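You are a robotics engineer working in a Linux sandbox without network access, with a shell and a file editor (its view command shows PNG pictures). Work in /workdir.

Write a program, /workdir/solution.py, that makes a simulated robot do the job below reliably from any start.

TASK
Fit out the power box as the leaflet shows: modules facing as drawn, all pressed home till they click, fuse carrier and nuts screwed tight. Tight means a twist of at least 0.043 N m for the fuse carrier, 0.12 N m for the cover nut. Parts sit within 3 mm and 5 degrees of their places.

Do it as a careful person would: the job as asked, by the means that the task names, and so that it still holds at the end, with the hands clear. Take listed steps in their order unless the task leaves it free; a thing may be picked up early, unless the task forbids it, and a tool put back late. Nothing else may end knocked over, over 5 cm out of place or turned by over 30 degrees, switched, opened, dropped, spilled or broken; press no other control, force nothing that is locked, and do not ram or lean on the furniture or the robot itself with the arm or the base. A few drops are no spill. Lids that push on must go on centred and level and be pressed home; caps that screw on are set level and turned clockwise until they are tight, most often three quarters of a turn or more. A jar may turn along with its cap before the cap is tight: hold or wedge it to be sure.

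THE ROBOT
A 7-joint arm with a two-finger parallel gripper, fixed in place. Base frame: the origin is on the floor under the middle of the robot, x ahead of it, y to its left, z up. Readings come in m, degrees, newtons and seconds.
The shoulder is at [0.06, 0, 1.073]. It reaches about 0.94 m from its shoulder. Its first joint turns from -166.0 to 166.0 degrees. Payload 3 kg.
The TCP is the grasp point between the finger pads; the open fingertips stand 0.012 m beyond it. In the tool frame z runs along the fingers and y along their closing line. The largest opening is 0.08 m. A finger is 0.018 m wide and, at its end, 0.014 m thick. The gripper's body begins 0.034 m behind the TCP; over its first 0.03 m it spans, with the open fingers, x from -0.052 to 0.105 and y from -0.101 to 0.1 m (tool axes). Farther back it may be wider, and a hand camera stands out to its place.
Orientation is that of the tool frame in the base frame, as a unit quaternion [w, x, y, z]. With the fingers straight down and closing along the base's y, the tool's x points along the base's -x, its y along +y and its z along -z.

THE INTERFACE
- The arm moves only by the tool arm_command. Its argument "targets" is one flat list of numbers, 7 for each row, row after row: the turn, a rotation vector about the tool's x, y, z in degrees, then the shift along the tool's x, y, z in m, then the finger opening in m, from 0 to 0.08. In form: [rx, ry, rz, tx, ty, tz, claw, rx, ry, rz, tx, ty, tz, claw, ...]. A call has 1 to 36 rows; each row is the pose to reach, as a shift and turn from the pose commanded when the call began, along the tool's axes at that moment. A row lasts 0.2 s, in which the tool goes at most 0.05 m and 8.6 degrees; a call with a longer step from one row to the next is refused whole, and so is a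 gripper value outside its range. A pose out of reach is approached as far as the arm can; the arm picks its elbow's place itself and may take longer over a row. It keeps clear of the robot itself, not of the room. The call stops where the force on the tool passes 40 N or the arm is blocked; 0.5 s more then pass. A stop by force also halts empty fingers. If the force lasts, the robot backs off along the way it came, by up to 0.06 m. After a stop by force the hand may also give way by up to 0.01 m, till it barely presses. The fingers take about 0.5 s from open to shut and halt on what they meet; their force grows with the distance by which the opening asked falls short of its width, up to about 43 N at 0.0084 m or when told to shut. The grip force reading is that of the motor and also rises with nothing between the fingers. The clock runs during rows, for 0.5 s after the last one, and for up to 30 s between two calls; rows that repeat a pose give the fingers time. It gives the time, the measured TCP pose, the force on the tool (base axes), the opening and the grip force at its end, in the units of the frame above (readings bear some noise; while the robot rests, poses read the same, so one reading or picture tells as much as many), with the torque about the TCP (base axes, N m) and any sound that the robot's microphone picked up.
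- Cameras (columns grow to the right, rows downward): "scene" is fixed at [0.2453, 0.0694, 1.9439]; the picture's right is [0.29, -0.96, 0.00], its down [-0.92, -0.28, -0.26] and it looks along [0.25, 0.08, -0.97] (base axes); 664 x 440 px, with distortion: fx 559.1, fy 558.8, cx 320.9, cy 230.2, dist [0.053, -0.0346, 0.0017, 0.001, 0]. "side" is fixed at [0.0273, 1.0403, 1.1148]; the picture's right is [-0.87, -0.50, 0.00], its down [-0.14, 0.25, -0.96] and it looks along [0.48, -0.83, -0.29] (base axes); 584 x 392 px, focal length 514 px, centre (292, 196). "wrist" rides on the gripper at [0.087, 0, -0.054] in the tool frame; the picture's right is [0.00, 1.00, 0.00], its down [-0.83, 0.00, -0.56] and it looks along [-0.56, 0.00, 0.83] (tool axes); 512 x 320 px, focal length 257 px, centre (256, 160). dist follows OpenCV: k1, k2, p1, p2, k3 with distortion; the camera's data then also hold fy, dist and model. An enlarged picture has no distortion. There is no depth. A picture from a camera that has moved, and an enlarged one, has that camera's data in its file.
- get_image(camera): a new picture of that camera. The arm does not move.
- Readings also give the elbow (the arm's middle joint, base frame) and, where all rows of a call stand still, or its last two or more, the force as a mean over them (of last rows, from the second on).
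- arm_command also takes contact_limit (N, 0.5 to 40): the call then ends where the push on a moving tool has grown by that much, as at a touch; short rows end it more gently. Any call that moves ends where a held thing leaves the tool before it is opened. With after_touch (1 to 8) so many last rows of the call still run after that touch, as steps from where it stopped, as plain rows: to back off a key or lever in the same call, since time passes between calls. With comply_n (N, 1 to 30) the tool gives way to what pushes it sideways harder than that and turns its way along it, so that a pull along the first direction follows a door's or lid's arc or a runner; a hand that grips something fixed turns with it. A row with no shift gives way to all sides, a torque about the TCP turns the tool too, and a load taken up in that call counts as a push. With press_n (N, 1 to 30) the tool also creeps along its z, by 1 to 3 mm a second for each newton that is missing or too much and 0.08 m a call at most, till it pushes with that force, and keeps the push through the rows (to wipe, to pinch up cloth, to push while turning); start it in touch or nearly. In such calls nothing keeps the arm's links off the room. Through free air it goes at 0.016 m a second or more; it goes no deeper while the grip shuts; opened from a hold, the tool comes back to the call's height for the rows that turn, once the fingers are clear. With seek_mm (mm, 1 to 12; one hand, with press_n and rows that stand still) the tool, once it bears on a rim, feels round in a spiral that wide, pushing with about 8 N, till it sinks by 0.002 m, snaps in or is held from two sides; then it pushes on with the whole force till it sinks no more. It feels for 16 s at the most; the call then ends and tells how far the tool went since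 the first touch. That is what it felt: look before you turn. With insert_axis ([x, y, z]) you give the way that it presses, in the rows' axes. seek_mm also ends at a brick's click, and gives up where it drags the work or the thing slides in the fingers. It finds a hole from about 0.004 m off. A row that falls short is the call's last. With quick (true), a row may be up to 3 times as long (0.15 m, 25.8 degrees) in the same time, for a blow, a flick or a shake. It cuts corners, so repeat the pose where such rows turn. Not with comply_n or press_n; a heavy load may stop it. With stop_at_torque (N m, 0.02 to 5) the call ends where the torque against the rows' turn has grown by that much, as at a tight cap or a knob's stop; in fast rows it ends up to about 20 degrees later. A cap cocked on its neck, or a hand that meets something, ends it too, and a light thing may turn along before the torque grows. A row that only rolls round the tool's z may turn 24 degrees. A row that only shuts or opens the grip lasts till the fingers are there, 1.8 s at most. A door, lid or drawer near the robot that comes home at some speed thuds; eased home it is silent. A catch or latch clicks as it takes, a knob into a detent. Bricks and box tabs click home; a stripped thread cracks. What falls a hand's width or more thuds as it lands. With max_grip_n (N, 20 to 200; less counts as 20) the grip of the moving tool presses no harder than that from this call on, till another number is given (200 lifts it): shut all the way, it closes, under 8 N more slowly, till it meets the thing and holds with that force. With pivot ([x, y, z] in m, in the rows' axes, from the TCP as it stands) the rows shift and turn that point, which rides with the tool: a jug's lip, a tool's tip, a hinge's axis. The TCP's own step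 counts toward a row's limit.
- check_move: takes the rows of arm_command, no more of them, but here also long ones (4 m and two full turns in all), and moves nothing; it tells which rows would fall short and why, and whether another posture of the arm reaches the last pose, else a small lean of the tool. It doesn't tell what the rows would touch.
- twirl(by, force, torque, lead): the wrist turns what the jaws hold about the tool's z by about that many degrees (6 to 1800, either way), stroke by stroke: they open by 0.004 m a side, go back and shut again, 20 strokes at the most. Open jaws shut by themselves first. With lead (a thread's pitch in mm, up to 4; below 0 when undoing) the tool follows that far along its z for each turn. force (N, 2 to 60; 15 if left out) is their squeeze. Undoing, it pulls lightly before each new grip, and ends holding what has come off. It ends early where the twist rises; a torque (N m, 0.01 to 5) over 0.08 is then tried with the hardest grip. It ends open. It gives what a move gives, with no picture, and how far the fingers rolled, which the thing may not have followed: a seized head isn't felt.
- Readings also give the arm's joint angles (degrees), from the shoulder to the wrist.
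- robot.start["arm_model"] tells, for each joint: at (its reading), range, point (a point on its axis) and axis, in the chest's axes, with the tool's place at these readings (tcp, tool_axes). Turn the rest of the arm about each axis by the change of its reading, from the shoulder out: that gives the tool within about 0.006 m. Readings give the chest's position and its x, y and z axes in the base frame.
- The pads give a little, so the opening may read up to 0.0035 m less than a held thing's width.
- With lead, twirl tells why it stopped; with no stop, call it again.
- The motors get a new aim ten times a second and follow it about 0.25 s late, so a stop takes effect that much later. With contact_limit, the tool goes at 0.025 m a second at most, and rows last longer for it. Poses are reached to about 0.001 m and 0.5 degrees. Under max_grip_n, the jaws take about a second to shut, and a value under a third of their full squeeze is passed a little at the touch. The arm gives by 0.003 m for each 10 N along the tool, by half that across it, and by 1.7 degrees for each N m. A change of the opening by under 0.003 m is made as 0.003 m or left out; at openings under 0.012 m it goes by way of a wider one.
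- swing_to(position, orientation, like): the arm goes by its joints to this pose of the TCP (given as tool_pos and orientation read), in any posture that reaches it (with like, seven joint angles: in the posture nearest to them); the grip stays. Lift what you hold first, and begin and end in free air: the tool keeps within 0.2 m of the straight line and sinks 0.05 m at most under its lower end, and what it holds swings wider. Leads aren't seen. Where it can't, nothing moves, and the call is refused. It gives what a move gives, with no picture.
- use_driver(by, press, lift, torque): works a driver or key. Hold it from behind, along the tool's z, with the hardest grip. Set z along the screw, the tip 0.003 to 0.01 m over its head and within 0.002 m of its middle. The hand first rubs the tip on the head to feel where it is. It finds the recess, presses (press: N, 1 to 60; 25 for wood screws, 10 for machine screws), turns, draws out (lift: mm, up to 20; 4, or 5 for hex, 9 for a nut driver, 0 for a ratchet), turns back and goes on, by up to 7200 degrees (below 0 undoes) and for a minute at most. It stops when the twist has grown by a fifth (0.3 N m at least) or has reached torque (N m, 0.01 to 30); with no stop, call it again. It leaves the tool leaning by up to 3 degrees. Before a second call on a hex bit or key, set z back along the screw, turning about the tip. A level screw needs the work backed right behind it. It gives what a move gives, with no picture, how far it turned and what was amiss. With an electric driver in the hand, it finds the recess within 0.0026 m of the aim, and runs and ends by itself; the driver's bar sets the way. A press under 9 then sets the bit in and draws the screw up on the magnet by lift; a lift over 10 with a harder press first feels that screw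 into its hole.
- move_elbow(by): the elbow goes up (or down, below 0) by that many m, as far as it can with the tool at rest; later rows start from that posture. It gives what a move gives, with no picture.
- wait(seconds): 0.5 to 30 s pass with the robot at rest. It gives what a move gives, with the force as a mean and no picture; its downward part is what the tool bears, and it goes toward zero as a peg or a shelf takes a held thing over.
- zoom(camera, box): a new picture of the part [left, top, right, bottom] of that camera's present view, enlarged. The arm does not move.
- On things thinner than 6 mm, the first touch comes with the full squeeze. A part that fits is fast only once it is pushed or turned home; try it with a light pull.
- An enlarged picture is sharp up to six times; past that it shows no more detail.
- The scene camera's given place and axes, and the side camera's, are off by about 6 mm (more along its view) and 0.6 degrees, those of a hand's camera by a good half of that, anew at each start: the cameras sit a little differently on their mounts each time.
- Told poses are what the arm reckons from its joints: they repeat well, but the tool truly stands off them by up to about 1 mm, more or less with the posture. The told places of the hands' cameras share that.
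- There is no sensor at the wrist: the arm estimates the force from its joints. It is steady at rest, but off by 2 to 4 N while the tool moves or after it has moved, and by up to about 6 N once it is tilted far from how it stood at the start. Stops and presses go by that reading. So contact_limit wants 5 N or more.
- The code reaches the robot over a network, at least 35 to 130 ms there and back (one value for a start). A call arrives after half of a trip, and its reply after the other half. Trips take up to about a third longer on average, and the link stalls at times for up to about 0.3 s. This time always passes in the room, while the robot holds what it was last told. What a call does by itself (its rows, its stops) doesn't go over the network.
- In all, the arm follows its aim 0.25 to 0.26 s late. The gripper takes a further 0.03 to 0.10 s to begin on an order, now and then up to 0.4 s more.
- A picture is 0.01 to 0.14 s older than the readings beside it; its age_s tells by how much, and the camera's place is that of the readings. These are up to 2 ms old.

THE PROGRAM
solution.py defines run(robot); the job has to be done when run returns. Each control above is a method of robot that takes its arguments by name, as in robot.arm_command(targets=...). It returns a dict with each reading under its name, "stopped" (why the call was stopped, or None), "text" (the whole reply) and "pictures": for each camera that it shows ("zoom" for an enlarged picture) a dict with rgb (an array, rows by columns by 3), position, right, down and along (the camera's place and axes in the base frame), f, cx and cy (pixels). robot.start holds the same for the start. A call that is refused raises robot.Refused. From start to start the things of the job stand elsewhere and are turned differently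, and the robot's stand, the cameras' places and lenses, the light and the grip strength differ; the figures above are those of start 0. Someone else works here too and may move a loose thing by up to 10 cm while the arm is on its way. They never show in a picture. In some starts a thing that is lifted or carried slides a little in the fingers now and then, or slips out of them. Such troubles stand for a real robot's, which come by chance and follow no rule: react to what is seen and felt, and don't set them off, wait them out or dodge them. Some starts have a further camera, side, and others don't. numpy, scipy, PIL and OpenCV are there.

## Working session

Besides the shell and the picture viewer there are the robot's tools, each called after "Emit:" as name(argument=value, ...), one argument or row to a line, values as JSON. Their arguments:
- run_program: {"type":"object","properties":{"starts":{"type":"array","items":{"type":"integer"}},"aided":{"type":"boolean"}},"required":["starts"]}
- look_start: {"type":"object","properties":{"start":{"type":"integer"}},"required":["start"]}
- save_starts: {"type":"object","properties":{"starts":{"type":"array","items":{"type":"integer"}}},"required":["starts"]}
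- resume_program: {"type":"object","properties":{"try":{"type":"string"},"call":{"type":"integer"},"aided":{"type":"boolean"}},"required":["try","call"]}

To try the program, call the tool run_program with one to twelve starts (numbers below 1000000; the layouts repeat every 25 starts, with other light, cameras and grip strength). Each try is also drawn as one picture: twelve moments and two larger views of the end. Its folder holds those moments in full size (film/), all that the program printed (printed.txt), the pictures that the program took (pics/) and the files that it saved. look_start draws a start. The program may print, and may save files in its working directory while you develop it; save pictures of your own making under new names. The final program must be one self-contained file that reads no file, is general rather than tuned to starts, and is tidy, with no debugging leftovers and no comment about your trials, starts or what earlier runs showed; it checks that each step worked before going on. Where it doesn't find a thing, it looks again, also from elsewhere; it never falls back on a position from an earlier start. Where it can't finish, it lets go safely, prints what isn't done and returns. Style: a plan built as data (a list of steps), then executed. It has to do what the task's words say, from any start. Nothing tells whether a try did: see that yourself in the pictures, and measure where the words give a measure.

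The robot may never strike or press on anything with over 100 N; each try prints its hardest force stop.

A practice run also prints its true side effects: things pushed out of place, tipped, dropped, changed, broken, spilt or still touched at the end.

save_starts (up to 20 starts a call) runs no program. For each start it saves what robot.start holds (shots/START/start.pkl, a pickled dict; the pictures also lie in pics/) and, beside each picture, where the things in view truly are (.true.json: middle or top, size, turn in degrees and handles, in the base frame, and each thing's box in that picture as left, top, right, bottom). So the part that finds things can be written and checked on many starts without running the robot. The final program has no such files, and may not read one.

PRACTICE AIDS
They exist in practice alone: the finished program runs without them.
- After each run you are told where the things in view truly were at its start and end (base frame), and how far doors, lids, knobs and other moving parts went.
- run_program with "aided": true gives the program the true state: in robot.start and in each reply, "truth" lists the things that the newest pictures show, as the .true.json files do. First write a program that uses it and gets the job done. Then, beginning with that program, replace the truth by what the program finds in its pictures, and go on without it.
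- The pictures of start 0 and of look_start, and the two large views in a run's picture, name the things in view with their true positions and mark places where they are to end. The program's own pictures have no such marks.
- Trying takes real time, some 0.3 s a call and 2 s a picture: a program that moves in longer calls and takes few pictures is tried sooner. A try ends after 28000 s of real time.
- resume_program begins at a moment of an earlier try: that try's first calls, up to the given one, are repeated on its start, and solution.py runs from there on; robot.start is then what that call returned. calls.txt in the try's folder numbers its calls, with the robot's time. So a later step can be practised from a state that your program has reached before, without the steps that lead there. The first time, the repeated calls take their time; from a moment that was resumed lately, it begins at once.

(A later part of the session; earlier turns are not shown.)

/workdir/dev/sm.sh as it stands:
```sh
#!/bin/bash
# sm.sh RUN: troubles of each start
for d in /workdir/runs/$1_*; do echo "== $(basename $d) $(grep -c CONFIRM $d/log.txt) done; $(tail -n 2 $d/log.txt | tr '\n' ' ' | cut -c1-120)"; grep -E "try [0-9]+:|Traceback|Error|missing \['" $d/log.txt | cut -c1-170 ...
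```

```bash
cd /workdir; cat parts/i_fitting.py; cat dev/hooks.py
```

```text
# ---------------------------------------------------------------- fitting

TRIES = 6


@dataclass
class Step:
    """A part and its place from the box. Over that place it may meet a rim at the height entry, and is in under sunk."""
    kind: str
    place: np.ndarray
    entry: float
    sunk: float
    finish: str
    torque: float = 0.0
    lead: float = 0.0


class Fitter(Handler):
    """Mounts parts on the box."""

    entered = None      # the part that is in its place but not yet known to be fast

    def sight_box(self, view):
        """The box's pose as it shows in a view, by its own edges and those of the parts on it."""
        mounted = [thing for thing in self.things if thing.mounted and thing.kind in GRIP_HEIGHTS]
        solids = BOX_TOP + [solid.moved(inv(self.box) @ thing.pose) for thing in mounted for solid in thing.solids if solid.paint != "body"]
        screens = fingers(self.arm.pose, self.arm.width)
        if self.held:
            screens.append(Thing("cover's bars" if self.held.kind == "cover" else self.held.kind, self.arm.pose @ self.held.pose))
        return refine(solids, self.box, view, (.002, .002, .002, .004, .004, .008), (5, 4, 3, 2), screens)[0]

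    def align(self, seat, height):
        """Holds the part some height over its seat (from the box), as seen together; gives the tool's pose when seated."""
        for _ in range(4):
            self.look_in_hand(self.hand_view())
            tool = self.sight_box(self.view()) @ seat @ inv(self.held.pose)
            off, angle = (tool - self.arm.pose)[:3, 3] + [0, 0, height], apart(tool, self.arm.pose)[1]
            if norm(off[:2]) < 0.0006 and angle < 1:
                break
            self.arm.glide(up(height) @ tool, rest=2)
        return tool

    def over(self, tool):
        """How much higher the tool is than a pose."""
        return (self.arm.pose - tool)[2, 3]

    def insert(self, step):
        """Brings the held part to its place and lets it in; gives the tool's pose at which it will be home."""
        way = self.delivery(step.kind, self.held.pose, self.arm.width, self.box @ step.place)
        if way is None:
            raise Trouble(f"the {step.kind} can't reach its place as it is held")
        pose, above, _ = way
        self.travel(up(HOVER) @ pose @ inv(self.held.pose), above)
        self.look_in_hand(self.hand_view())
        self.arm.glide(up(step.entry + 0.007) @ pose @ inv(self.held.pose), rest=2)
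        tool = self.align(inv(self.box) @ pose, step.entry + 0.007)
        short = shortfall(step.kind, self.held.pose)
        if short > step.sunk - 0.001:
            raise Trouble(f"the {step.kind} has slid too far between the jaws")
        self.arm.heard = ""
        self.arm.touch(up(short or -0.001) @ tool)
        if self.over(tool) > step.sunk:
            self.check_hold()
            self.arm.move(self.arm.pose, rest=4, press_n=9, seek_mm=4, insert_axis=(-self.arm.pose[2, :3]).tolist())
        self.check_hold()
        if self.over(tool) > step.sunk:
            raise Trouble(f"the {step.kind} didn't go into its place")
        self.entered, self.held = Thing(step.kind, pose, mounted=True), None
        self.things.append(self.entered)
        if short > 0.0005 or tool[2, 2] > -0.995:
            self.let_go(0.008)
            return None
        return tool

    def reach_over(self, height, opening):
        """Goes over the entered part, ready to come straight down to a height on it; gives that tool pose."""
        part = self.entered
        tools = part.pose @ up(height - GRIP_HEIGHTS[part.kind]) @ upright_grips(part.kind)
        ways = [(tool, *way) for tool in tools if (way := self.approach(tool, opening, part))]
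        if not ways:
            raise Trouble(f"the {part.kind} can't be reached in its place")
        tool, above, _ = min(ways, key=lambda way: way[2] + apart(self.arm.pose, way[0])[1] / 300)
        self.travel(up(HOVER) @ tool, above)
        self.arm.opening = opening
        self.arm.glide(up(0.03) @ tool, rest=2)
        return tool

    def press_home(self):
        """Pushes ever harder until the part clicks, and lets go of it."""
        for force in (15, 22, 30, 30):
            if "snap" not in self.arm.heard:
                self.arm.move(self.arm.pose, rest=6, press_n=force)
        for _ in range(5):
            if "snap" not in self.arm.heard and self.arm.move(up(-0.001) @ self.arm.pose, rest=1):
                break
        self.let_go(0.008)

    def snap(self, step, tool):
        """Presses the part home with the grip that brought it; failing that, with the shut fingertips on its top."""
        if tool is not None:
            self.press_home()
        if "snap" not in self.arm.heard:
            self.arm.touch(up(-0.002) @ self.reach_over(CORNERS[step.kind][:, 2].max() + 0.012, 0.0))
            self.press_home()
        if "snap" not in self.arm.heard:
            raise Trouble(f"the {step.kind} didn't click")

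    def screw(self, step, tool):
        """Runs the part down its thread until it takes the twist asked for, and turns on a little for a margin."""
        if tool is None:
            width = np.ptp(CORNERS[step.kind][:, 0])
            tool = self.reach_over(GRIP_HEIGHTS[step.kind], width + 0.012)
            self.arm.touch(up(0.004) @ tool)
            self.arm.grip(0)
            if abs(self.arm.width - width) > 0.004:
                self.things.remove(self.entered)
                self.entered = None
                raise Trouble(f"the {step.kind} is no longer in its place")
        self.arm.move(self.arm.pose, rest=4, press_n=5)
        for by, lead in ((360, step.lead), *[(1080, step.lead / 4)] * 3):
            if self.arm.twirl(by, step.torque, lead):
                break
            self.arm.glide(up(-self.over(tool)) @ self.arm.pose, step=0.004)
        else:
            raise Trouble(f"the {step.kind} didn't come tight")
        self.arm.twirl(45, 1.5 * step.torque, step.lead / 4)
        self.let_go(0)

    def lay(self, step, tool):
        if tool is not None:
            self.let_go(0.008)

    def confirm(self, step):
        """Checks by eye that the part has stayed in its place."""
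        part = self.entered
        view, others = self.view(part.middle, part.radius + 0.03), self.screens(part)
        pose = self.sight_box(view) @ inv(self.box) @ part.pose
        guesses = [Thing(part.kind, fit(part.solids, up(height) @ pose, view, others, (.002, .002, .002, .03, .03, .03), (2, 1.2, 0)))
                   for height in (0, 0.004, 0.008)]
        seen = likeliest(guesses, view, others)
        if seen.likelihood < guesses[0].likelihood + 120:
            seen = guesses[0]
        distance, angle = apart(pose, seen.pose)
        if seen.likelihood < -150 or distance > 0.003 or angle > 5:
            raise Trouble(f"the {step.kind} doesn't sit in its place")
        return pose, seen

    def fit_part(self, step):
        """One try at a step, from where an earlier one left it."""
        tool = None
        if self.entered is None:
            self.fetch(step.kind, self.box @ step.place)
            tool = self.insert(step)
        getattr(self, step.finish)(step, tool)
        self.confirm(step)
        self.entered = None
        self.wanted.remove(step.kind)

    def persist(self, name, action):
        """Does something; after a trouble it frees the hand, looks round anew and tries again. Tells if it worked."""
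        for attempt in range(TRIES):
            try:
                if attempt:
                    self.withdraw()
                    if self.entered is None and len(self.things) > 3:
                        self.survey()
                action()
                return True
            except Trouble as trouble:
                print(f"{name}, try {attempt + 1}: {trouble}")
        return False


PLAN = [
    *[Step(kind, place, .020, .0165, "snap") for kind, place in zip(("socket", "switch", "socket", "switch", "dimmer"), BACK_ROW)],
    *[Step(kind, place, .020, .0165, "snap") for kind, place in
      zip(("fuse", "blank", "main switch", "lamp", "charger", "charger", "data", "data"), FRONT_ROW)],
    Step("carrier", FRONT_ROW[0] @ up(.012), .022, .012, "screw", torque=0.043, lead=2.0),
    Step("lens", FRONT_ROW[3] @ up(.012), .006, .0038, "snap"),
    Step("knob", BACK_ROW[4] @ up(.012), .009, .006, "snap"),
    Step("cover", np.eye(4), .017, .004, "lay"),
    *[Step("nut", stud @ up(.008), .009, .007, "screw", torque=0.12, lead=0.8) for stud in STUDS],
]


def carry_out(fitter, steps):
    """Takes the steps in their order, and tells which are left undone."""
    steps = list(steps)
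    while steps and fitter.persist(steps[0].kind, lambda: fitter.fit_part(steps[0])):
        steps.pop(0)
    return steps


def run(robot):
    fitter = Fitter(Arm(robot), [step.kind for step in PLAN])
    undone = carry_out(fitter, PLAN) if fitter.persist("looking round", fitter.look_round) else PLAN
    fitter.persist("clearing the hand", fitter.stand_clear)
    print("Not done: " + ", ".join(step.kind for step in undone) if undone else "The power box is fitted out.")


# ================================================================ development hooks
import pickle, time, os, traceback, base64
np.set_printoptions(suppress=True, linewidth=200, precision=1)
LOG = open('log.txt', 'w'); DEV = dict(calls=0, pics=0, f=None, t0=time.time())
say = print
def print(*a):
    f = DEV['f']; say('[%d %.0fs]' % (DEV['calls'], f.arm.reading['time'] if f else 0), *a, file=LOG, flush=True)
def xyzy(T): return np.r_[np.round(T[:3,3]*1000,1), np.round(Rotation.from_matrix(T[:3,:3]).as_euler('ZYX',degrees=True),1)].tolist()
def wrap(cls, name, after=None, before=None):
    old = getattr(cls, name)
    def new(self, *a, **k):
        m = before(self, *a, **k) if before else None
        r = old(self, *a, **k)
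        if after: after(self, r, m, *a, **k)
        return r
    setattr(cls, name, new)
def overlay(view, items, text, screens=()):
    im = np.uint8(view.rgb[:, :, ::-1]).copy()
    for solids, pose in items:
        for p in outline(solids, pose, view, screens)[1]: cv2.circle(im, tuple(np.round(p*16).astype(int)), 12, (255,0,255), -1, cv2.LINE_AA, 4)
    cv2.putText(im, '%d %s' % (DEV['calls'], text), (4, 20), 0, .7, (0,255,255), 2)
    cv2.imwrite('o%04d_%s.jpg' % (DEV['calls'], text.split()[0]), im)
def _call(self, r, m, control, **k):
    DEV['calls'] += 1; t = self.reading['text']; head = t[:t.find('time:')].strip().replace('\n', ' ')
    if head or self.reading.get('heard'): print('     >', control, head[:260], '|', self.reading.get('heard') or '')
wrap(Arm, 'call', _call)
def _pic(self, r, m, *a):
    DEV['calls'] += 1; f = DEV['f']
    if KEEP: pickle.dump(dict(r, tool=self.pose, width=self.width, mount=f.mount, tint=f.tint, box=f.box, things=[(t.kind, t.pose, t.mounted) for t in f.things], held=f.held and (f.held.kind, f.held.pose)), open('p%04d.pkl' % DEV['calls'], 'wb'))
wrap(Arm, 'picture', _pic)
def _view(self, r, m, *a): DEV['view'] = r
wrap(Bench, 'view', _view)
def _note(self, r, m, thing):
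    if thing.kind not in ('cover', 'rack') or r:
        print('   saw', thing.kind, round(thing.likelihood), xyzy(inv(self.box) @ thing.pose), '' if r else 'REJECTED')
        overlay(DEV['view'], [(thing.solids, thing.pose)], 'saw %s %d' % (thing.kind, thing.likelihood), self.screens(thing))
wrap(Bench, 'note', _note)
wrap(Bench, 'locate_box', lambda s, r, m: print('box', xyzy(s.box), 'mount', xyzy(s.mount)))
wrap(Bench, 'survey', lambda s, r, m, *a: print('SURVEY', a, 'missing', [k for k in set(s.wanted) if sum(t.kind == k and not t.mounted for t in s.things) < s.wanted.count(k)]))
def _hand(self, r, m, view):
    d = change(self.held.pose @ inv(m), np.eye(4)); sc = fingers(self.arm.pose, self.arm.width + .002)
    print('   in hand', xyzy(inv(self.held.pose)), 'moved', -d[:3]*1000, -np.degrees(d[3:]), 'gain %.0f' % edge_gain(self.held.solids, self.arm.pose @ self.held.pose, view, sc))
    overlay(view, [(self.held.solids, self.arm.pose @ self.held.pose)], 'hand', sc)
wrap(Handler, 'look_in_hand', _hand, lambda s, v: s.held.pose.copy())
wrap(Handler, 'pick', lambda s, r, m, part, g: print('  picked', part.kind, 'width %.1f of %.1f' % (s.arm.width*1000, g.width*1000), 'pitch %.0f cost %.1f' % (np.degrees(np.arctan2(g.tool[2,0], -g.tool[2,2])), g.cost)))
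wrap(Handler, 'set_down', lambda s, r, m, pose: print('  set down', xyzy(inv(s.box) @ pose), 'pitch %.0f' % np.degrees(np.arctan2(s.arm.pose[2,0], -s.arm.pose[2,2]))))
def _sight(self, r, m, view):
    print('   box seen', xyzy(inv(self.box) @ r))
    overlay(view, [(BOX_TOP + [s.moved(inv(self.box) @ t.pose) for t in self.things if t.mounted and t.kind in GRIP_HEIGHTS for s in t.solids], r)], 'box', fingers(self.arm.pose, self.arm.width) + ([Thing(self.held.kind, self.arm.pose @ self.held.pose)] if self.held else []))
wrap(Fitter, 'sight_box', _sight)
def _state(self, step):
    print('STEP', [i for i, s in enumerate(PLAN) if s is step][0], step.kind, 'real %.0f' % (time.time() - DEV['t0']))
    st = {k: v for k, v in self.__dict__.items() if k not in ('arm', 'things', 'held')}
    st = {k: v for k, v in st.items() if k != 'entered'}
    if not os.path.exists('state%02d.pkl' % [i for i, s in enumerate(PLAN) if s is step][0]): pickle.dump((st, [dict(t.__dict__) for t in self.things], self.arm.opening, DEV['calls']), open('state%02d.pkl' % [i for i, s in enumerate(PLAN) if s is step][0], 'wb'))
wrap(Fitter, 'fit_part', before=_state)
def _touch(self, r, m, pose, step=0): print('   touch short by %.1f' % ((self.pose - pose)[2, 3] * 1000), self.force - self.idle)
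wrap(Arm, 'touch', _touch)
def _move(self, r, m, pose, step=0, rest=0, **k):
    if 'press_n' in k: print('   press', k['press_n'], 'SEEK' * ('seek_mm' in k), (self.pose - m)[:3, 3] * 1000, self.force - self.idle)
wrap(Arm, 'move', _move, lambda s, *a, **k: s.pose)
wrap(Arm, 'twirl', lambda s, r, m, *a: print('   twirl', a, 'sank %.1f' % ((m - s.pose)[2, 3] * 1000), s.reading['fingers rolled'], r), lambda s, *a: s.pose)
def _confirm(self, r, m, step):
    pose, seen = r; view = DEV['view']; d = change(pose, seen.pose)
    print('  CONFIRM', step.kind, round(seen.likelihood), 'gain %.0f' % edge_gain(seen.solids, seen.pose, view, self.screens(self.entered)), d[:3] * 1000, np.degrees(d[3:]))
    overlay(view, [(seen.solids, seen.pose)], 'done', self.screens(self.entered))
wrap(Fitter, 'confirm', _confirm)
wrap(Handler, 'withdraw', before=lambda s: print('  WITHDRAW', s.held and s.held.kind, s.arm.width, s.box is not None and xyzy(inv(s.box) @ s.arm.pose)))
_init = Bench.__init__
def _newinit(self, *a): _init(self, *a); DEV['f'] = self
Bench.__init__ = _newinit
def restore(robot, blob):
    st, things, opening, DEV['calls'] = pickle.loads(base64.b64decode(blob))
    f = Fitter(Arm(robot), []); f.__dict__.update(st); f.things = [Thing(**t) for t in things]; f.arm.opening = opening
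    return f
_hh = has_hole
def has_hole(thing, view):
    m, a = (sample(view.tints, view.project(apply(thing.pose, disc(d, 12) / 1000))[None])[0, :, 0] for d in (4, 15))
    print('    hole contrast %.2f' % (np.median(m) - np.median(a))); return _hh(thing, view)
_sw = Arm.swing
def _swing(self, joints):
    a, t = self.joints, self.reading['time']
    try: _sw(self, joints)
    except Trouble as e: print('     SWING FAILED', a, joints, e); raise
    if abs(self.joints - joints).max() > 25 or self.reading['time'] - t > 2.5 + abs(a - joints).max() / 35: print('     odd swing', a, joints, self.joints, '%.1f' % (self.reading['time'] - t))
Arm.swing = _swing
real_run = run
def run(robot):
    try: (dev_run if 'dev_run' in globals() else real_run)(robot)
    except Exception: print(traceback.format_exc()); say('CRASH', traceback.format_exc()[-300:])
    print('END real %.0f' % (time.time() - DEV['t0']))
KEEP = True
```

```bash
cd /workdir; cat parts/d_vision.py parts/e_recognise.py
```

```text
# ---------------------------------------------------------------- seeing

class View:
    """A picture with its camera; mount corrects the camera's told pose."""

    def __init__(self, picture, mount):
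        self.rgb = picture["rgb"].astype(np.float32)
        self.focal, self.centre = picture["f"], np.array([picture["cx"], picture["cy"]]) - 0.5
        self.told = shift(picture["position"])
        self.told[:3, :3] = Rotation.from_matrix(np.c_[picture["right"], picture["down"], picture["along"]]).as_matrix()
        self.pose = self.told @ mount
        self.eye = self.pose[:3, 3]
        self.image = cv2.GaussianBlur(np.sqrt(self.rgb + 8), (0, 0), 0.8)
        red, green, blue = 2 * np.log(self.image).transpose(2, 0, 1)
        self.tints = np.dstack([(red + green + blue) / 3, green - (red + blue) / 2, (red - blue) / 2])

    def project(self, points):
        local = (points - self.eye) @ self.pose[:3, :3]
        return local[..., :2] / np.maximum(local[..., 2:], 1e-3) * self.focal + self.centre

    def rays(self, pixels):
        slope = (pixels - self.centre) / self.focal
        return np.concatenate([slope, np.ones_like(slope[..., :1])], -1) @ self.pose[:3, :3].T

    def scale(self, point):
        """Pixels per mm at a point."""
        return self.focal / max((point - self.eye) @ self.pose[:3, 2], 0.01) / 1000

    def on_level(self, pixels, height):
        rays = self.rays(pixels)
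        return self.eye + rays * (height - self.eye[2]) / np.minimum(rays[..., 2:], -1e-3)

    def inside(self, pixels, border=1):
        return ((pixels > border) & (pixels < np.array(self.rgb.shape[1::-1]) - 1 - border)).all(-1)


def sample(image, pixels):
    return cv2.remap(image, np.asarray(pixels, np.float32), None, cv2.INTER_LINEAR, borderMode=cv2.BORDER_REPLICATE)


def outline(solids, pose, view, screens=()):
    """Points on a shape's visible edges, their pixels and the edges' normals in the picture.

    screens are things that may stand in the way.
    """
    eye = apply(inv(pose), view.eye)
    points, along, owner = [], [], []
    for index, solid in enumerate(solids):
        a, b, left, right = solid.edges.transpose(1, 0, 2)
        ray = unit(eye - a)
        facing_left, facing_right = (left * ray).sum(1), (right * ray).sum(1)
        rim = (facing_left > 0) != (facing_right > 0)
        sharp = solid.flat | ((left * right).sum(1) < 0.6) & (solid.rounding == 0)
        drawn = rim | sharp & (np.minimum(facing_left, facing_right) > 0.1)
        bulge = unit(left * abs(facing_right)[:, None] + right * abs(facing_left)[:, None]) * solid.rounding
        length = norm(view.project(apply(pose, a)) - view.project(apply(pose, b)), axis=1)
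        count = np.where(drawn, np.clip(np.round(length / 5), 1, 80), 0).astype(int)
        i = np.repeat(np.arange(len(a)), count)
        share = (np.arange(len(i)) - np.repeat(np.cumsum(count) - count, count) + 0.5) / count[i]
        points.append(a[i] + share[:, None] * (b - a)[i] + bulge[i])
        along.append(unit(b - a)[i])
        owner.append(np.full(len(i), index))
    points, along, owner = np.vstack(points), np.vstack(along), np.concatenate(owner)
    pixels = view.project(apply(pose, points))
    seen = view.inside(pixels, 3)
    for index, solid in enumerate(solids):
        seen &= ~solid.hides(eye, points) | (owner == index)
    for screen in screens:
        back = inv(screen.pose)
        for solid in screen.solids:
            seen &= ~solid.hides(apply(back, view.eye), apply(back @ pose, points))
    tangent = unit(view.project(apply(pose, points + 1e-4 * along)) - pixels)
    return points[seen], pixels[seen], (tangent[:, ::-1] * [1, -1])[seen]


def find_edges(view, pixels, normals, reach):
    """The nearest clear colour step along each normal: its offset in pixels and how clear it is (0 to 1)."""
    steps = np.arange(-int(reach) - 2, int(reach) + 3)
    line = pixels[:, None] + normals[:, None] * steps[:, None]
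    aside = (normals[:, ::-1] * [1.5, -1.5])[:, None]
    profile = sum(sample(view.image, line + k * aside) for k in (-1, 0, 1)) / 3
    slope = norm(profile[:, 2:] - profile[:, :-2], axis=2)
    before, peak, after = slope[:, :-2], slope[:, 1:-1], slope[:, 2:]
    clear = peak ** 2 / (peak ** 2 + 0.6 ** 2) * ((peak >= before) & (peak > after))
    best = (clear * np.sqrt(peak) * np.exp(-0.7 * (steps[2:-2] / reach) ** 2)).argmax(1)
    before, peak, after, clear = (v[np.arange(len(best)), best] for v in (before, peak, after, clear))
    return steps[2:-2][best] + np.clip(0.5 * (after - before) / np.maximum(2 * peak - before - after, 1e-6), -0.5, 0.5), clear


def refine(solids, pose, view, spread, reaches, screens=(), axes=np.eye(4)):
    """Fits a shape's pose to the edges in a view; also tells what share of its edges is there.

    spread says how far it may be off along and about some axes (m, radians); reaches are in pixels.
    """
    origin, weights, total = shift(pose[:3, 3] - axes[:3, 3]) @ axes, np.asarray(spread, float) ** -2, np.zeros(6)
    local = inv(origin) @ pose
    for reach in reaches:
        points, pixels, normals = outline(solids, pose, view, screens)
        if len(points) < 12:
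            return pose, 0.0
        offset, clear = find_edges(view, pixels, normals, reach)
        moved = [view.project(apply(origin @ motion(total + d) @ local, points)) for d in np.eye(6) * 1e-5]
        slopes = ((moved - pixels) * normals).sum(2) / 1e-5
        step = np.zeros(6)
        for share in (1, 0.6, 0.35, 0.25):
            trust = slopes * clear / (1 + ((offset - step @ slopes) / max(share * reach, 0.6)) ** 2) ** 2 / 4
            step = np.linalg.solve(trust @ slopes.T + np.diag(weights), trust @ offset - total * weights)
        total += step
        pose = origin @ motion(total) @ local
    return pose, float(np.mean(clear * (abs(offset - step @ slopes) < 1.5)))


def edge_maps(image, slack):
    """For each of eight directions, how clear an edge lies within some pixels of each place."""
    dy, dx = np.gradient(image, axis=(0, 1))
    xx, xy, yy = (dx * dx).sum(2), (dx * dy).sum(2), (dy * dy).sum(2)
    size = 2 * int(np.ceil(slack)) + 1
    maps = []
    for angle in np.arange(8) * np.pi / 4:
        power = np.maximum((xx - yy) * np.cos(angle) + 2 * xy * np.sin(angle) - 0.3 * (xx + yy), 0)
        near = cv2.dilate(np.float32(power / (power + 0.06)), cv2.getStructuringElement(cv2.MORPH_ELLIPSE, (size, size)))
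        maps.append(np.pad(cv2.blur(near, (size, size))[1:-1, 1:-1], 1, constant_values=0.35))
    return np.array(maps)


def search(solids, turns, spots, view, maps, screens=()):
    """Tries a shape in each of some turns at each of some spots; gives a (score, pose) for each turn, best first."""
    middle, corner = spots.mean(0), np.array(maps.shape[:0:-1])[:, None, None] - 1
    local = np.float32((spots - middle) @ view.pose[:3, :3]).T[:, :, None]
    hits = []
    for pose in shift(middle) @ turns:
        points, _, normals = outline(solids, pose, view, screens)
        skip = len(points) // 80 + 1
        seen = local + np.float32(apply(inv(view.pose) @ pose, points[::skip])).T[:, None]
        column, row = np.clip(np.int32(seen[:2] / seen[2] * view.focal + view.centre[:, None, None] + 0.5), 0, corner)
        scores = (maps[np.int32(np.round(heading(normals[::skip]) / 22.5)) % 8, row, column] - 0.4).sum(1) * skip
        hits.append((scores.max(), shift(spots[scores.argmax()] - middle) @ pose))
    return sorted(hits, key=lambda hit: -hit[0])


def find_box(view, guess, span, yaws):
    """Searches the level plane round a guess for the pattern of the box's slots; gives the pose and the likeness."""
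    cell = 0.003 if span > 0.1 else 0.001
    half = np.round(np.array([.118, .078]) / cell).astype(int)
    pattern = np.ones(2 * half[::-1] + 1, np.float32)
    for slot in SLOTS:
        cv2.fillConvexPoly(pattern, np.int32((slot.points[:, :2] / cell + half) * 16), 0, shift=4)
    nx, ny = half + int(span / cell)
    y, x = np.mgrid[-ny:ny + 1, -nx:nx + 1] * cell
    grey, found = view.image.mean(2), []
    for frame in guess @ Rz(yaws):
        flat = sample(grey, view.project(apply(frame, np.dstack([x, y, 0 * x]))))
        _, likeness, _, corner = cv2.minMaxLoc(cv2.matchTemplate(flat, pattern, cv2.TM_CCOEFF_NORMED))
        found.append((frame @ shift(*(corner + half - [nx, ny]) * cell, 0), likeness))
    return max(found, key=lambda hit: hit[1])


def calibrate(sightings, box):
    """The camera's mount and the box's pose that agree best with (told camera pose, box as seen from it) pairs."""
    def misfit(x):
        rows = [change(box @ motion(x[6:]), told @ motion(x[:6]) @ seen) * [1, 1, 1, .25, .25, .25] for told, seen in sightings]
        return np.r_[np.ravel(rows), x[:6] * 0.03, x[9:11] * 0.3] * 1000
    fit = least_squares(misfit, np.zeros(12), loss="soft_l1", f_scale=0.5)
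    return motion(fit.x[:6]), box @ motion(fit.x[6:]), abs(fit.fun).max() / 1000



# ---------------------------------------------------------------- telling things apart

PAINTS = {      # brightness against the table's and its spread; greenness and warmth against grey (all logarithms)
    "table": (-.1, .4, .10, 0), "metal": (0, .8, 0, 0), "cream": (.3, .35, 0, .08), "white": (.42, .3, 0, .03),
    "grey": (.05, .3, 0, 0), "gloss": (-.5, .4, 0, 0), "body": (-.52, .3, -.01, 0), "black": (-.85, .45, 0, 0),
    "blue": (-.25, .35, -.03, -.41), "green": (-.25, .35, .44, -.05), "red": (-.35, .35, -.45, .55),
    "yellow": (-.05, .35, .45, .68), "wood": (0, .4, .03, .26), "orange": (-.3, .4, .22, .84), "brass": (-.2, .6, .45, .75),
}
FAMILIES = [    # kinds of one outline, and the ways that it can lie, each with the range of turns that look different
    (NARROW, [(np.eye(4), 180), (Ry(81), 360), (Rx(76), 360), (Rx(180), 180)]),
    (SQUARE, [(np.eye(4), 90), (Ry(81), 360), (Rx(180), 90)]),
    (("carrier",), [(Ry(90), 360), (Rx(180), 1)]),
    *[((kind,), [(np.eye(4), 1), (Ry(90), 360), (Rx(180), 1)]) for kind in CAPS],
]
LEVEL, LEANING = (.003, .003, .0001, .01, .01, .1), (.003, .003, .002, .12, .12, .1)      # spreads of a resting thing's pose


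def misfit(tints, paint, upward=1.0):
    """How unlike a paint some pixels are; the less a face is turned upward, the darker and greener it shows."""
    if paint not in PAINTS:
        return np.ones(tints.shape[:-1])
    (light, spread, *hue), shade = PAINTS[paint], np.clip(1 - upward, 0, 1)
    hue, seen = np.array(hue), tints[..., 1:] + PAINTS["table"][2:] - np.multiply.outer(shade ** 2, [0.06, -0.02])
    strength = np.clip(seen @ hue / (hue @ hue + 1e-9), 0.6, 1.3)
    off = ((seen - strength[..., None] * hue) ** 2).sum(-1) / (0.03 + 0.15 * norm(hue)) ** 2
    return np.log(spread / 0.35) + np.log1p(off + ((tints[..., 0] - light + 0.55 * shade) / spread) ** 2)


def balance(view, table):
    """Makes a view's tints relative to the table's, as bright as the table is in this view."""
    view.tints -= table
    bare = misfit(view.tints, "table") < 1.2
    if bare.mean() > 0.15:
        view.tints[..., 0] -= np.median(view.tints[bare, 0])
    return view


def in_line(things, view, point, radius):
    """Those things that may show near a point in the view."""
    ray = unit(point - view.eye)
    return [thing for thing in things if norm(np.cross(thing.middle - view.eye, ray)) < thing.radius + 1.5 * radius]


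def edge_gain(solids, pose, view, others):
    """By how many mm the edges of a shape that are there outweigh those that are missing."""
    _, pixels, normals = outline(solids, pose, view, others)
    if not len(pixels):
        return 0.0
    offset, clear = find_edges(view, pixels, normals, 2)
    return (clear * (abs(offset) < 1.5) - 0.4).sum() * 5 / view.scale(pose[:3, 3])


def likeliest(guesses, view, others):
    """Of some things in about one place, the one that best explains the colours and edges there."""
    scale, pixels = view.scale(guesses[0].middle), np.vstack([view.project(thing.corners) for thing in guesses])
    step, size = max(round(0.7 * scale), 1), np.array(view.rgb.shape[1::-1])
    low, high = np.clip([pixels.min(0), pixels.max(0) + 1], 0, size).astype(int)
    row, column = np.mgrid[low[1]:high[1]:step, low[0]:high[0]:step].reshape(2, -1)
    tints, rays = view.tints[row, column], view.rays(np.c_[column, row])

    def painted(things, depth, cost):
        for thing in things:
            eye, local = apply(inv(thing.pose), view.eye), rays @ thing.pose[:3, :3]
            for solid in thing.solids:
                distance, normals = solid.distance(eye, local)
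                i = distance < depth
                depth[i], cost[i] = distance[i], misfit(tints[i], solid.paint, normals[i] @ thing.pose[2, :3])
        return depth, cost

    depth, cost = painted(others, np.full(len(rays), 1e3), misfit(tints, "table"))
    for thing in guesses:
        colours = (cost - painted([thing], depth.copy(), cost.copy())[1]).sum() * (step / scale) ** 2
        thing.likelihood = colours + 8 * edge_gain(thing.solids, thing.pose, view, others)
    return max(guesses, key=lambda thing: thing.likelihood)


def fit(solids, pose, view, others, spread=LEVEL, reaches=(3, 2, 1.2, 0)):
    """As refine, with reaches in mm."""
    scale = view.scale(pose[:3, 3])
    return refine(solids, pose, view, spread, [max(reach * scale, 2) for reach in reaches], others)[0]


def has_hole(thing, view):
    """Whether the middle of a module's face is darker than the rest of it."""
    middle, around = (sample(view.tints, view.project(apply(thing.pose, disc(d, 12) / 1000))[None])[0, :, 0] for d in (4, 15))
    return np.median(middle) < np.median(around) - 0.12


def identify(thing, view, others, kinds):
    """A thing with its kind and facing chosen among those that have its outline, and fitted with all its details."""
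    family, facings = (NARROW, (0, 180)) if thing.kind in NARROW else (SQUARE, (0, 90, 180, 270)) if thing.kind in SQUARE else ((), (0,))
    alike = sorted({thing.kind, *[kind for kind in family if kind in kinds]})
    thing = likeliest([Thing(kind, thing.pose @ Rz(facing)) for kind in alike for facing in facings], view, others)
    thing = likeliest([thing, Thing(thing.kind, fit(thing.solids, thing.pose, view, others, reaches=(2, 1.2, 0)))], view, others)
    if thing.kind in ROUND and 25 < thing.tilt < 155:
        thing.pose = shift(thing.pose[:3, 3]) @ Rz(heading(thing.pose[:, 2])) @ Ry(thing.tilt)
    if thing.kind in ("fuse", "blank") and thing.tilt < 20:
        thing.kind = "fuse" if has_hole(thing, view) else "blank"
    return thing


def patch(middle, span, step):
    line = np.arange(-round(span / step), round(span / step) + 1) * step
    return np.array([[x, y, 0] for x in line for y in line]) + middle


def recognise(view, spot, span, kinds, others, rests_tried=None):
    """The likeliest thing of these kinds that rests within some span of a spot."""
    others = in_line(others, view, spot, span + 0.035)
    maps, spots, found = edge_maps(view.image, 1.5 * view.scale(spot)), patch(spot, span, 0.002), []
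    for family, rests in FAMILIES:
        wanted, core = [kind for kind in family if kind in kinds], SHAPES[family[0]][:2]
        if not wanted:
            continue
        poses = [fit(core, pose, view, others) for rest, turns in rests[:rests_tried] for _, pose in
                 search(core, Rz(np.arange(0, turns, 10)) @ resting(family[0], rest), spots, view, maps, others)[:2]]
        for pose in sorted(poses, key=lambda pose: -edge_gain(core, pose, view, others))[:3]:
            leaning = Thing(family[0], fit(core, pose, view, others, LEANING))
            if leaning.tilt > 20 and edge_gain(core, leaning.pose, view, others) > edge_gain(core, pose, view, others) + 20:
                ray = leaning.middle - view.eye
                pose = shift(ray * (spot[2] - leaning.floor) / ray[2]) @ leaning.pose
            found.append(likeliest([Thing(kind, pose) for kind in wanted], view, others))
    return identify(max(found, key=lambda thing: thing.likelihood), view, others, kinds)


def find_flat(kind, view, spots, others):
    """Searches a wide view for the cover or the rack, lying at one of some spots."""
    turns = Rz(np.arange(0, 180, 4)) @ resting(kind, np.eye(4))
    hits = search(SHAPES[kind], turns, spots, view, edge_maps(view.image, 2))[:6]
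    poses = [fit(SHAPES[kind], pose, view, others, (.006, .006, .0001, .001, .001, .05), (8, 5, 0)) for _, pose in hits]
    return max((likeliest([Thing(kind, pose)], view, others) for pose in poses), key=lambda thing: thing.likelihood)


def find_leaflet(view, box, others):
    """The leaflet and the foot of its easel, by the outline that it cuts out of the table's green."""
    green = cv2.GaussianBlur(np.clip(view.tints[..., 1], -0.08, -0.02) * 40, (0, 0), 1)[..., None]
    spots = apply(box, patch([0, 0.25, -BOX_HEIGHT], 0.25, 0.005))
    turns = Rz(heading(box[:, 0]) + np.arange(-30, 31, 2)) @ Rx(60)
    _, pose = search(SHAPES["leaflet"], turns, spots, view, edge_maps(green, 2), others)[0]
    return [Thing("leaflet", pose, mounted=True), Thing("easel", pose @ Rx(-60), mounted=True)]


def silhouettes(view, things, border):
    mask = np.zeros(view.rgb.shape[:2], np.uint8)
    for thing in things:
        for solid in thing.solids:
            cv2.fillConvexPoly(mask, cv2.convexHull(np.int32(np.round(view.project(apply(thing.pose, solid.points))))), 1)
    return cv2.dilate(mask, np.ones((2 * border + 1,) * 2, np.uint8)) > 0


def oddest_spot(view, box, things, tried):
    """The pixel where the table in a wide view shows most of what no known thing explains, and how much."""
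    smooth = cv2.medianBlur(np.uint8(view.image * 15), 41) / 15
    oddness = np.clip(norm(view.image - smooth, axis=2) - 0.8, 0, 1.5) + np.clip(misfit(view.tints, "table") - 1.8, 0, 1)
    table = np.zeros(oddness.shape, np.uint8)
    cv2.fillConvexPoly(table, np.int32(view.project(apply(box, TABLE))), 1)
    oddness *= (cv2.erode(table, np.ones((7, 7), np.uint8)) > 0) & ~silhouettes(view, things, 3)
    for pixel in tried:
        cv2.circle(oddness, np.int32(pixel), 8, 0, -1)
    _, most, _, pixel = cv2.minMaxLoc(cv2.GaussianBlur(oddness, (0, 0), 3))
    return np.array(pixel, float), most
```

```bash
cd /workdir; dev/sm.sh 024 20; grep -h "SWING FAILED" runs/024_*/log.txt | cut -c1-330 | head -50
```

```text
== 024_start0 19 done; [723 1530s] The power box is fitted out. [723 1530s] END real 2250 
[287 466s] main switch, try 1: the jaws missed the main switch
[443 720s] charger, try 1: swing_to was refused: it found no way there; nothing moved
[445 721s] charger, try 2: swing_to was refused: it found no way there; nothing moved
== 024_start10 19 done; [707 1510s] The power box is fitted out. [707 1510s] END real 2170 
== 024_start14 19 done; [996 2028s] The power box is fitted out. [996 2028s] END real 2802 
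[140 245s] switch, try 1: the hand was stopped: stopped in row 5: the held thing left the tool; the commanded pose is now the measured one
[328 542s] main switch, try 1: the hand was stopped: the held thing left the tool; the commanded pose is now the measured one
[508 846s] data, try 1: the hand was stopped: the held thing left the tool; the commanded pose is now the measured one
[584 986s] data, try 1: the hand was stopped: stopped in row 3: the held thing left the tool; the commanded pose is now the measured one
[648 1093s] data, try 2: the hand was stopped: stopped in row 4: the held thing left the tool; the commanded pose is now the measured one
[708 1188s] data, try 3: the hand was stopped: stopped in row 5: the held thing left the tool; the commanded pose is now the measured one
[734 1230s] data, try 4: swing_to was refused: it found no way there; nothing moved
[785 1316s] carrier, try 1: the hand was stopped: the held thing left the tool; the commanded pose is now the measured one
[822 1383s] carrier, try 2: swing_to was refused: it found no way there; nothing moved
== 024_start16 10 done; [564 966s] Not done: charger, data, data, carrier, lens, knob, cover, nut, nut [564 966s] END real 1590 
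[218 367s] fuse, try 1: the hand met something on its way down to the fuse
[445 729s] charger, try 1: there is no free way to a pose
[468 770s] charger, try 2: there is no free way to a pose
[491 815s] charger, try 3: there is no free way to a pose
[515 863s] charger, try 4: there is no free way to a pose
[539 910s] charger, try 5: there is no free way to a pose
[562 954s] charger, try 6: there is no free way to a pose
== 024_start17 19 done; [821 1745s] The power box is fitted out. [821 1745s] END real 2593 
[88 162s] switch, try 1: the hand was stopped: stopped in row 5: the held thing left the tool; the commanded pose is now the measured one
== 024_start23 19 done; [809 1686s] The power box is fitted out. [809 1686s] END real 2393 
[43 86s] SURVEY () missing ['fuse']
[506 835s] data, try 1: swing_to was refused: it found no way there; nothing moved
[618 1014s] carrier, try 1: swing_to was refused: it found no way there; nothing moved
[773 1463s] nut, try 1: the nut doesn't sit in its place
== 024_start24 13 done; [758 1289s] Not done: carrier, lens, knob, cover, nut, nut [758 1289s] END real 1902 
[579 987s] carrier, try 1: swing_to was refused: it found no way there; nothing moved
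[612 1045s] carrier, try 2: swing_to was refused: it found no way there; nothing moved
[647 1102s] carrier, try 3: swing_to was refused: it found no way there; nothing moved
[681 1159s] carrier, try 4: swing_to was refused: it found no way there; nothing moved
[715 1216s] carrier, try 5: swing_to was refused: it found no way there; nothing moved
[749 1272s] carrier, try 6: swing_to was refused: it found no way there; nothing moved
== 024_start3 19 done; [765 1585s] The power box is fitted out. [765 1585s] END real 2345 
[254 404s] fuse, try 1: swing_to was refused: it found no way there; nothing moved
== 024_start5 19 done; [770 1638s] The power box is fitted out. [770 1638s] END real 2414 
[132 226s] switch, try 1: the jaws missed the switch
[756 1535s] nut, try 1: the turning was stopped: it has come off its thread and is still held
== 024_start9 19 done; [1020 1980s] The power box is fitted out. [1020 1980s] END real 2822 
[421 678s] charger, try 1: the hand was stopped: stopped in row 4: the held thing left the tool; the commanded pose is now the measured one
[577 903s] data, try 1: the hand was stopped: the held thing left the tool; the commanded pose is now the measured one
[705 1104s] data, try 2: the data could not be brought into the hand
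[726 1137s] data, try 3: the hand was stopped: stopped in row 5: the held thing left the tool; the commanded pose is now the measured one
[769 1203s] data, try 4: the hand was stopped: stopped in row 4: the held thing left the tool; the commanded pose is now the measured one
[790 1237s] data, try 5: the hand was stopped: stopped in row 5: the held thing left the tool; the commanded pose is now the measured one
[931 1518s] cover, try 1: the hand was stopped: stopped in row 4: the held thing left the tool; the commanded pose is now the measured one
[443 720s]      SWING FAILED [ 136.    42.1  -95.2  145.8    3.2    8.9 -125.3] [ 149.9   40.8 -107.1  151.8   12.7   13.3 -136. ] swing_to was refused: it found no way there; nothing moved
[443 720s]      SWING FAILED [ 122.1   45.6  -81.7  139.8    4.     4.7 -122.6] [ 149.9   40.8 -107.1  151.8   12.7   13.3 -136. ] swing_to was refused: it found no way there; nothing moved
[443 720s]      SWING FAILED [  94.6   52.1  -55.5  127.5    3.2   -3.7 -115.5] [ 149.9   40.8 -107.1  151.8   12.7   13.3 -136. ] swing_to was refused: it found no way there; nothing moved
[445 721s]      SWING FAILED [ 136.2   42.1  -95.3  145.9    3.2    8.9 -125.3] [ 147.2   44.3 -108.   146.1    4.9   16.9 -131.4] swing_to was refused: it found no way there; nothing moved
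[445 721s]      SWING FAILED [ 136.2   42.1  -95.3  145.9    3.2    8.9 -125.3] [ 158.1   46.5 -120.7  146.2    6.7   24.9 -137.5] swing_to was refused: it found no way there; nothing moved
[328 542s]      SWING FAILED [ 34.4  27.3   3.4 113.6  -2.6  39.2 -87.9] [ 47.9  22.2 -18.5 122.5   7.9  38.1   5. ] the hand was stopped: the held thing left the tool; the commanded pose is now the measured one
[328 542s]      SWING FAILED [ 34.4  27.3   3.4 113.6  -2.6  39.2 -87.9] [ 61.5  17.1 -40.3 131.3  18.4  37.   98. ] the hand was stopped: the held thing left the tool; the commanded pose is now the measured one
[508 846s]      SWING FAILED [ 26.8  43.3   0.4  88.5  -0.4  48.5 -33.4] [ 44.7  26.6   1.3 118.4  -0.8  35.3 -29.5] the hand was stopped: the held thing left the tool; the commanded pose is now the measured one
[734 1230s]      SWING FAILED [134.7  37.5 -79.  140.6  14.8  33.9  58.3] [142.9  39.4 -85.9 142.8  15.1  30.2  59.4] swing_to was refused: it found no way there; nothing moved
[734 1230s]      SWING FAILED [134.7  37.5 -79.  140.6  14.8  33.9  58.3] [151.2  41.2 -92.9 145.   15.4  26.5  60.5] swing_to was refused: it found no way there; nothing moved
[734 1230s]      SWING FAILED [118.3  34.2 -65.1 136.3  15.1  41.3  55.4] [151.2  41.2 -92.9 145.   15.4  26.5  60.5] swing_to was refused: it found no way there; nothing moved
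[734 1230s]      SWING FAILED [ 87.4  29.2 -39.  127.6  18.4  56.4  47.7] [151.2  41.2 -92.9 145.   15.4  26.5  60.5] swing_to was refused: it found no way there; nothing moved
[734 1230s]      SWING FAILED [ 28.8  19.4   9.9 109.7  24.7  87.6  32.2] [151.2  41.2 -92.9 145.   15.4  26.5  60.5] swing_to was refused: it found no way there; nothing moved
[785 1316s]      SWING FAILED [-11.5  32.8   6.1 110.9  49.8  28.8  79.2] [ 32.3  27.1   5.6 117.6  39.   46.3  53. ] the hand was stopped: the held thing left the tool; the commanded pose is now the measured one
[822 1383s]      SWING FAILED [ 130.4   59.2 -109.2  135.    20.    43.2   44. ] [ 137.7   63.6 -117.1  136.3   19.    40.6   42.5] swing_to was refused: it found no way there; nothing moved
[822 1383s]      SWING FAILED [ 123.2   54.6 -101.5  133.4   20.8   46.3   45.7] [ 137.7   63.6 -117.1  136.3   19.    40.6   42.5] swing_to was refused: it found no way there; nothing moved
[822 1383s]      SWING FAILED [108.7  45.2 -85.8 130.9  22.4  51.4  49.1] [ 137.7   63.6 -117.1  136.3   19.    40.6   42.5] swing_to was refused: it found no way there; nothing moved
[822 1383s]      SWING FAILED [ 80.   28.1 -54.9 125.8  27.1  62.3  54.9] [ 137.7   63.6 -117.1  136.3   19.    40.6   42.5] swing_to was refused: it found no way there; nothing moved
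[822 1383s]      SWING FAILED [ 21.9  -7.7   8.  115.6  34.9  83.3  67.6] [ 137.7   63.6 -117.1  136.3   19.    40.6   42.5] swing_to was refused: it found no way there; nothing moved
[506 835s]      SWING FAILED [133.6  38.1 -81.2 138.8  13.   36.5  55.2] [148.2  40.5 -94.  144.9  14.8  27.   60.5] swing_to was refused: it found no way there; nothing moved
[506 835s]      SWING FAILED [119.2  35.7 -68.5 133.1  11.3  45.1  50.1] [148.2  40.5 -94.  144.9  14.8  27.   60.5] swing_to was refused: it found no way there; nothing moved
[506 835s]      SWING FAILED [ 91.6  32.4 -44.4 121.5  10.7  63.3  37.7] [148.2  40.5 -94.  144.9  14.8  27.   60.5] swing_to was refused: it found no way there; nothing moved
[506 835s]      SWING FAILED [ 38.   26.    1.9  97.8   9.6 100.4  12.5] [148.2  40.5 -94.  144.9  14.8  27.   60.5] swing_to was refused: it found no way there; nothing moved
[618 1014s]      SWING FAILED [ 126.2   59.3 -109.8  135.7   22.7   41.8   41.6] [ 136.1   63.8 -117.6  136.9   21.5   39.4   39.5] swing_to was refused: it found no way there; nothing moved
[618 1014s]      SWING FAILED [ 116.9   54.5 -102.2  134.6   23.4   44.2   43.7] [ 136.1   63.8 -117.6  136.9   21.5   39.4   39.5] swing_to was refused: it found no way there; nothing moved
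[618 1014s]      SWING FAILED [ 98.2  44.6 -86.8 132.5  24.   48.6  49. ] [ 136.1   63.8 -117.6  136.9   21.5   39.4   39.5] swing_to was refused: it found no way there; nothing moved
[618 1014s]      SWING FAILED [ 60.2  25.5 -56.1 128.   26.9  58.4  58. ] [ 136.1   63.8 -117.6  136.9   21.5   39.4   39.5] swing_to was refused: it found no way there; nothing moved
[618 1014s]      SWING FAILED [-12.3 -10.1   1.6 118.7  35.4  78.5  73.9] [ 136.1   63.8 -117.6  136.9   21.5   39.4   39.5] swing_to was refused: it found no way there; nothing moved
[579 987s]      SWING FAILED [ 122.7   61.  -109.8  136.1   22.6   41.3   27.8] [ 133.    65.2 -117.3  138.1   26.4   37.6   33.5] swing_to was refused: it found no way there; nothing moved
[579 987s]      SWING FAILED [ 112.8   55.9 -102.5  134.3   18.3   44.4   22.6] [ 133.    65.2 -117.3  138.1   26.4   37.6   33.5] swing_to was refused: it found no way there; nothing moved
[579 987s]      SWING FAILED [ 92.6  46.6 -87.7 130.6  10.2  51.3  11.9] [ 133.    65.2 -117.3  138.1   26.4   37.6   33.5] swing_to was refused: it found no way there; nothing moved
[579 987s]      SWING FAILED [ 52.3  29.8 -58.3 123.2  -3.8  64.8 -11.1] [ 133.    65.2 -117.3  138.1   26.4   37.6   33.5] swing_to was refused: it found no way there; nothing moved
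[579 987s]      SWING FAILED [-24.7  -2.5  -3.2 108.6 -30.2  91.6 -57.9] [ 133.    65.2 -117.3  138.1   26.4   37.6   33.5] swing_to was refused: it found no way there; nothing moved
[612 1045s]      SWING FAILED [120.3  56.1 -89.4 141.9  26.7  32.8  35.7] [ 132.6   63.6 -102.8  147.7   32.5   23.8   39.5] swing_to was refused: it found no way there; nothing moved
[612 1045s]      SWING FAILED [108.1  49.6 -75.6 136.   21.8  42.1  31.8] [ 132.6   63.6 -102.8  147.7   32.5   23.8   39.5] swing_to was refused: it found no way there; nothing moved
[612 1045s]      SWING FAILED [ 83.9  38.  -48.7 123.7  14.1  61.5  21.8] [ 132.6   63.6 -102.8  147.7   32.5   23.8   39.5] swing_to was refused: it found no way there; nothing moved
[612 1045s]      SWING FAILED [ 39.1  15.4   1.4  99.5   0.2 100.1   0.9] [ 132.6   63.6 -102.8  147.7   32.5   23.8   39.5] swing_to was refused: it found no way there; nothing moved
[647 1102s]      SWING FAILED [120.7  55.6 -89.6 142.2  25.1  32.2  37.1] [ 132.7   63.  -103.1  147.7   30.6   23.7   41. ] swing_to was refused: it found no way there; nothing moved
[647 1102s]      SWING FAILED [108.4  49.3 -75.9 136.2  20.6  41.7  32.7] [ 132.7   63.  -103.1  147.7   30.6   23.7   41. ] swing_to was refused: it found no way there; nothing moved
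[647 1102s]      SWING FAILED [ 84.3  37.5 -49.1 124.   13.   61.   22.4] [ 132.7   63.  -103.1  147.7   30.6   23.7   41. ] swing_to was refused: it found no way there; nothing moved
[647 1102s]      SWING FAILED [ 39.7  15.5   0.9  99.6  -0.1 100.    0.6] [ 132.7   63.  -103.1  147.7   30.6   23.7   41. ] swing_to was refused: it found no way there; nothing moved
[681 1159s]      SWING FAILED [120.9  55.6 -90.  142.   24.7  32.3  36.9] [ 133.    62.8 -103.1  147.9   30.1   23.2   41. ] swing_to was refused: it found no way there; nothing moved
[681 1159s]      SWING FAILED [108.9  49.2 -76.6 136.   20.2  41.9  32.2] [ 133.    62.8 -103.1  147.9   30.1   23.2   41. ] swing_to was refused: it found no way there; nothing moved
[681 1159s]      SWING FAILED [ 85.4  37.6 -50.5 123.9  13.2  61.2  21.5] [ 133.    62.8 -103.1  147.9   30.1   23.2   41. ] swing_to was refused: it found no way there; nothing moved
[681 1159s]      SWING FAILED [ 41.7  15.6  -1.6  99.5   0.4 100.1  -0.6] [ 133.    62.8 -103.1  147.9   30.1   23.2   41. ] swing_to was refused: it found no way there; nothing moved
[715 1216s]      SWING FAILED [120.7  56.1 -89.7 141.8  25.6  33.   36.9] [ 132.8   63.1 -103.1  147.6   30.7   24.    41. ] swing_to was refused: it found no way there; nothing moved
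[715 1216s]      SWING FAILED [108.4  49.5 -76.  135.7  20.6  42.5  32.9] [ 132.8   63.1 -103.1  147.6   30.7   24.    41. ] swing_to was refused: it found no way there; nothing moved
[715 1216s]      SWING FAILED [ 84.5  37.8 -49.4 123.7  13.4  61.5  22.4] [ 132.8   63.1 -103.1  147.6   30.7   24.    41. ] swing_to was refused: it found no way there; nothing moved
[715 1216s]      SWING FAILED [ 40.   15.5   0.5  99.4   0.1 100.2   0.8] [ 132.8   63.1 -103.1  147.6   30.7   24.    41. ] swing_to was refused: it found no way there; nothing moved
[749 1272s]      SWING FAILED [120.3  55.8 -89.4 141.8  24.5  32.9  37.2] [ 132.9   62.7 -103.3  147.7   30.    23.7   41. ] swing_to was refused: it found no way there; nothing moved
```

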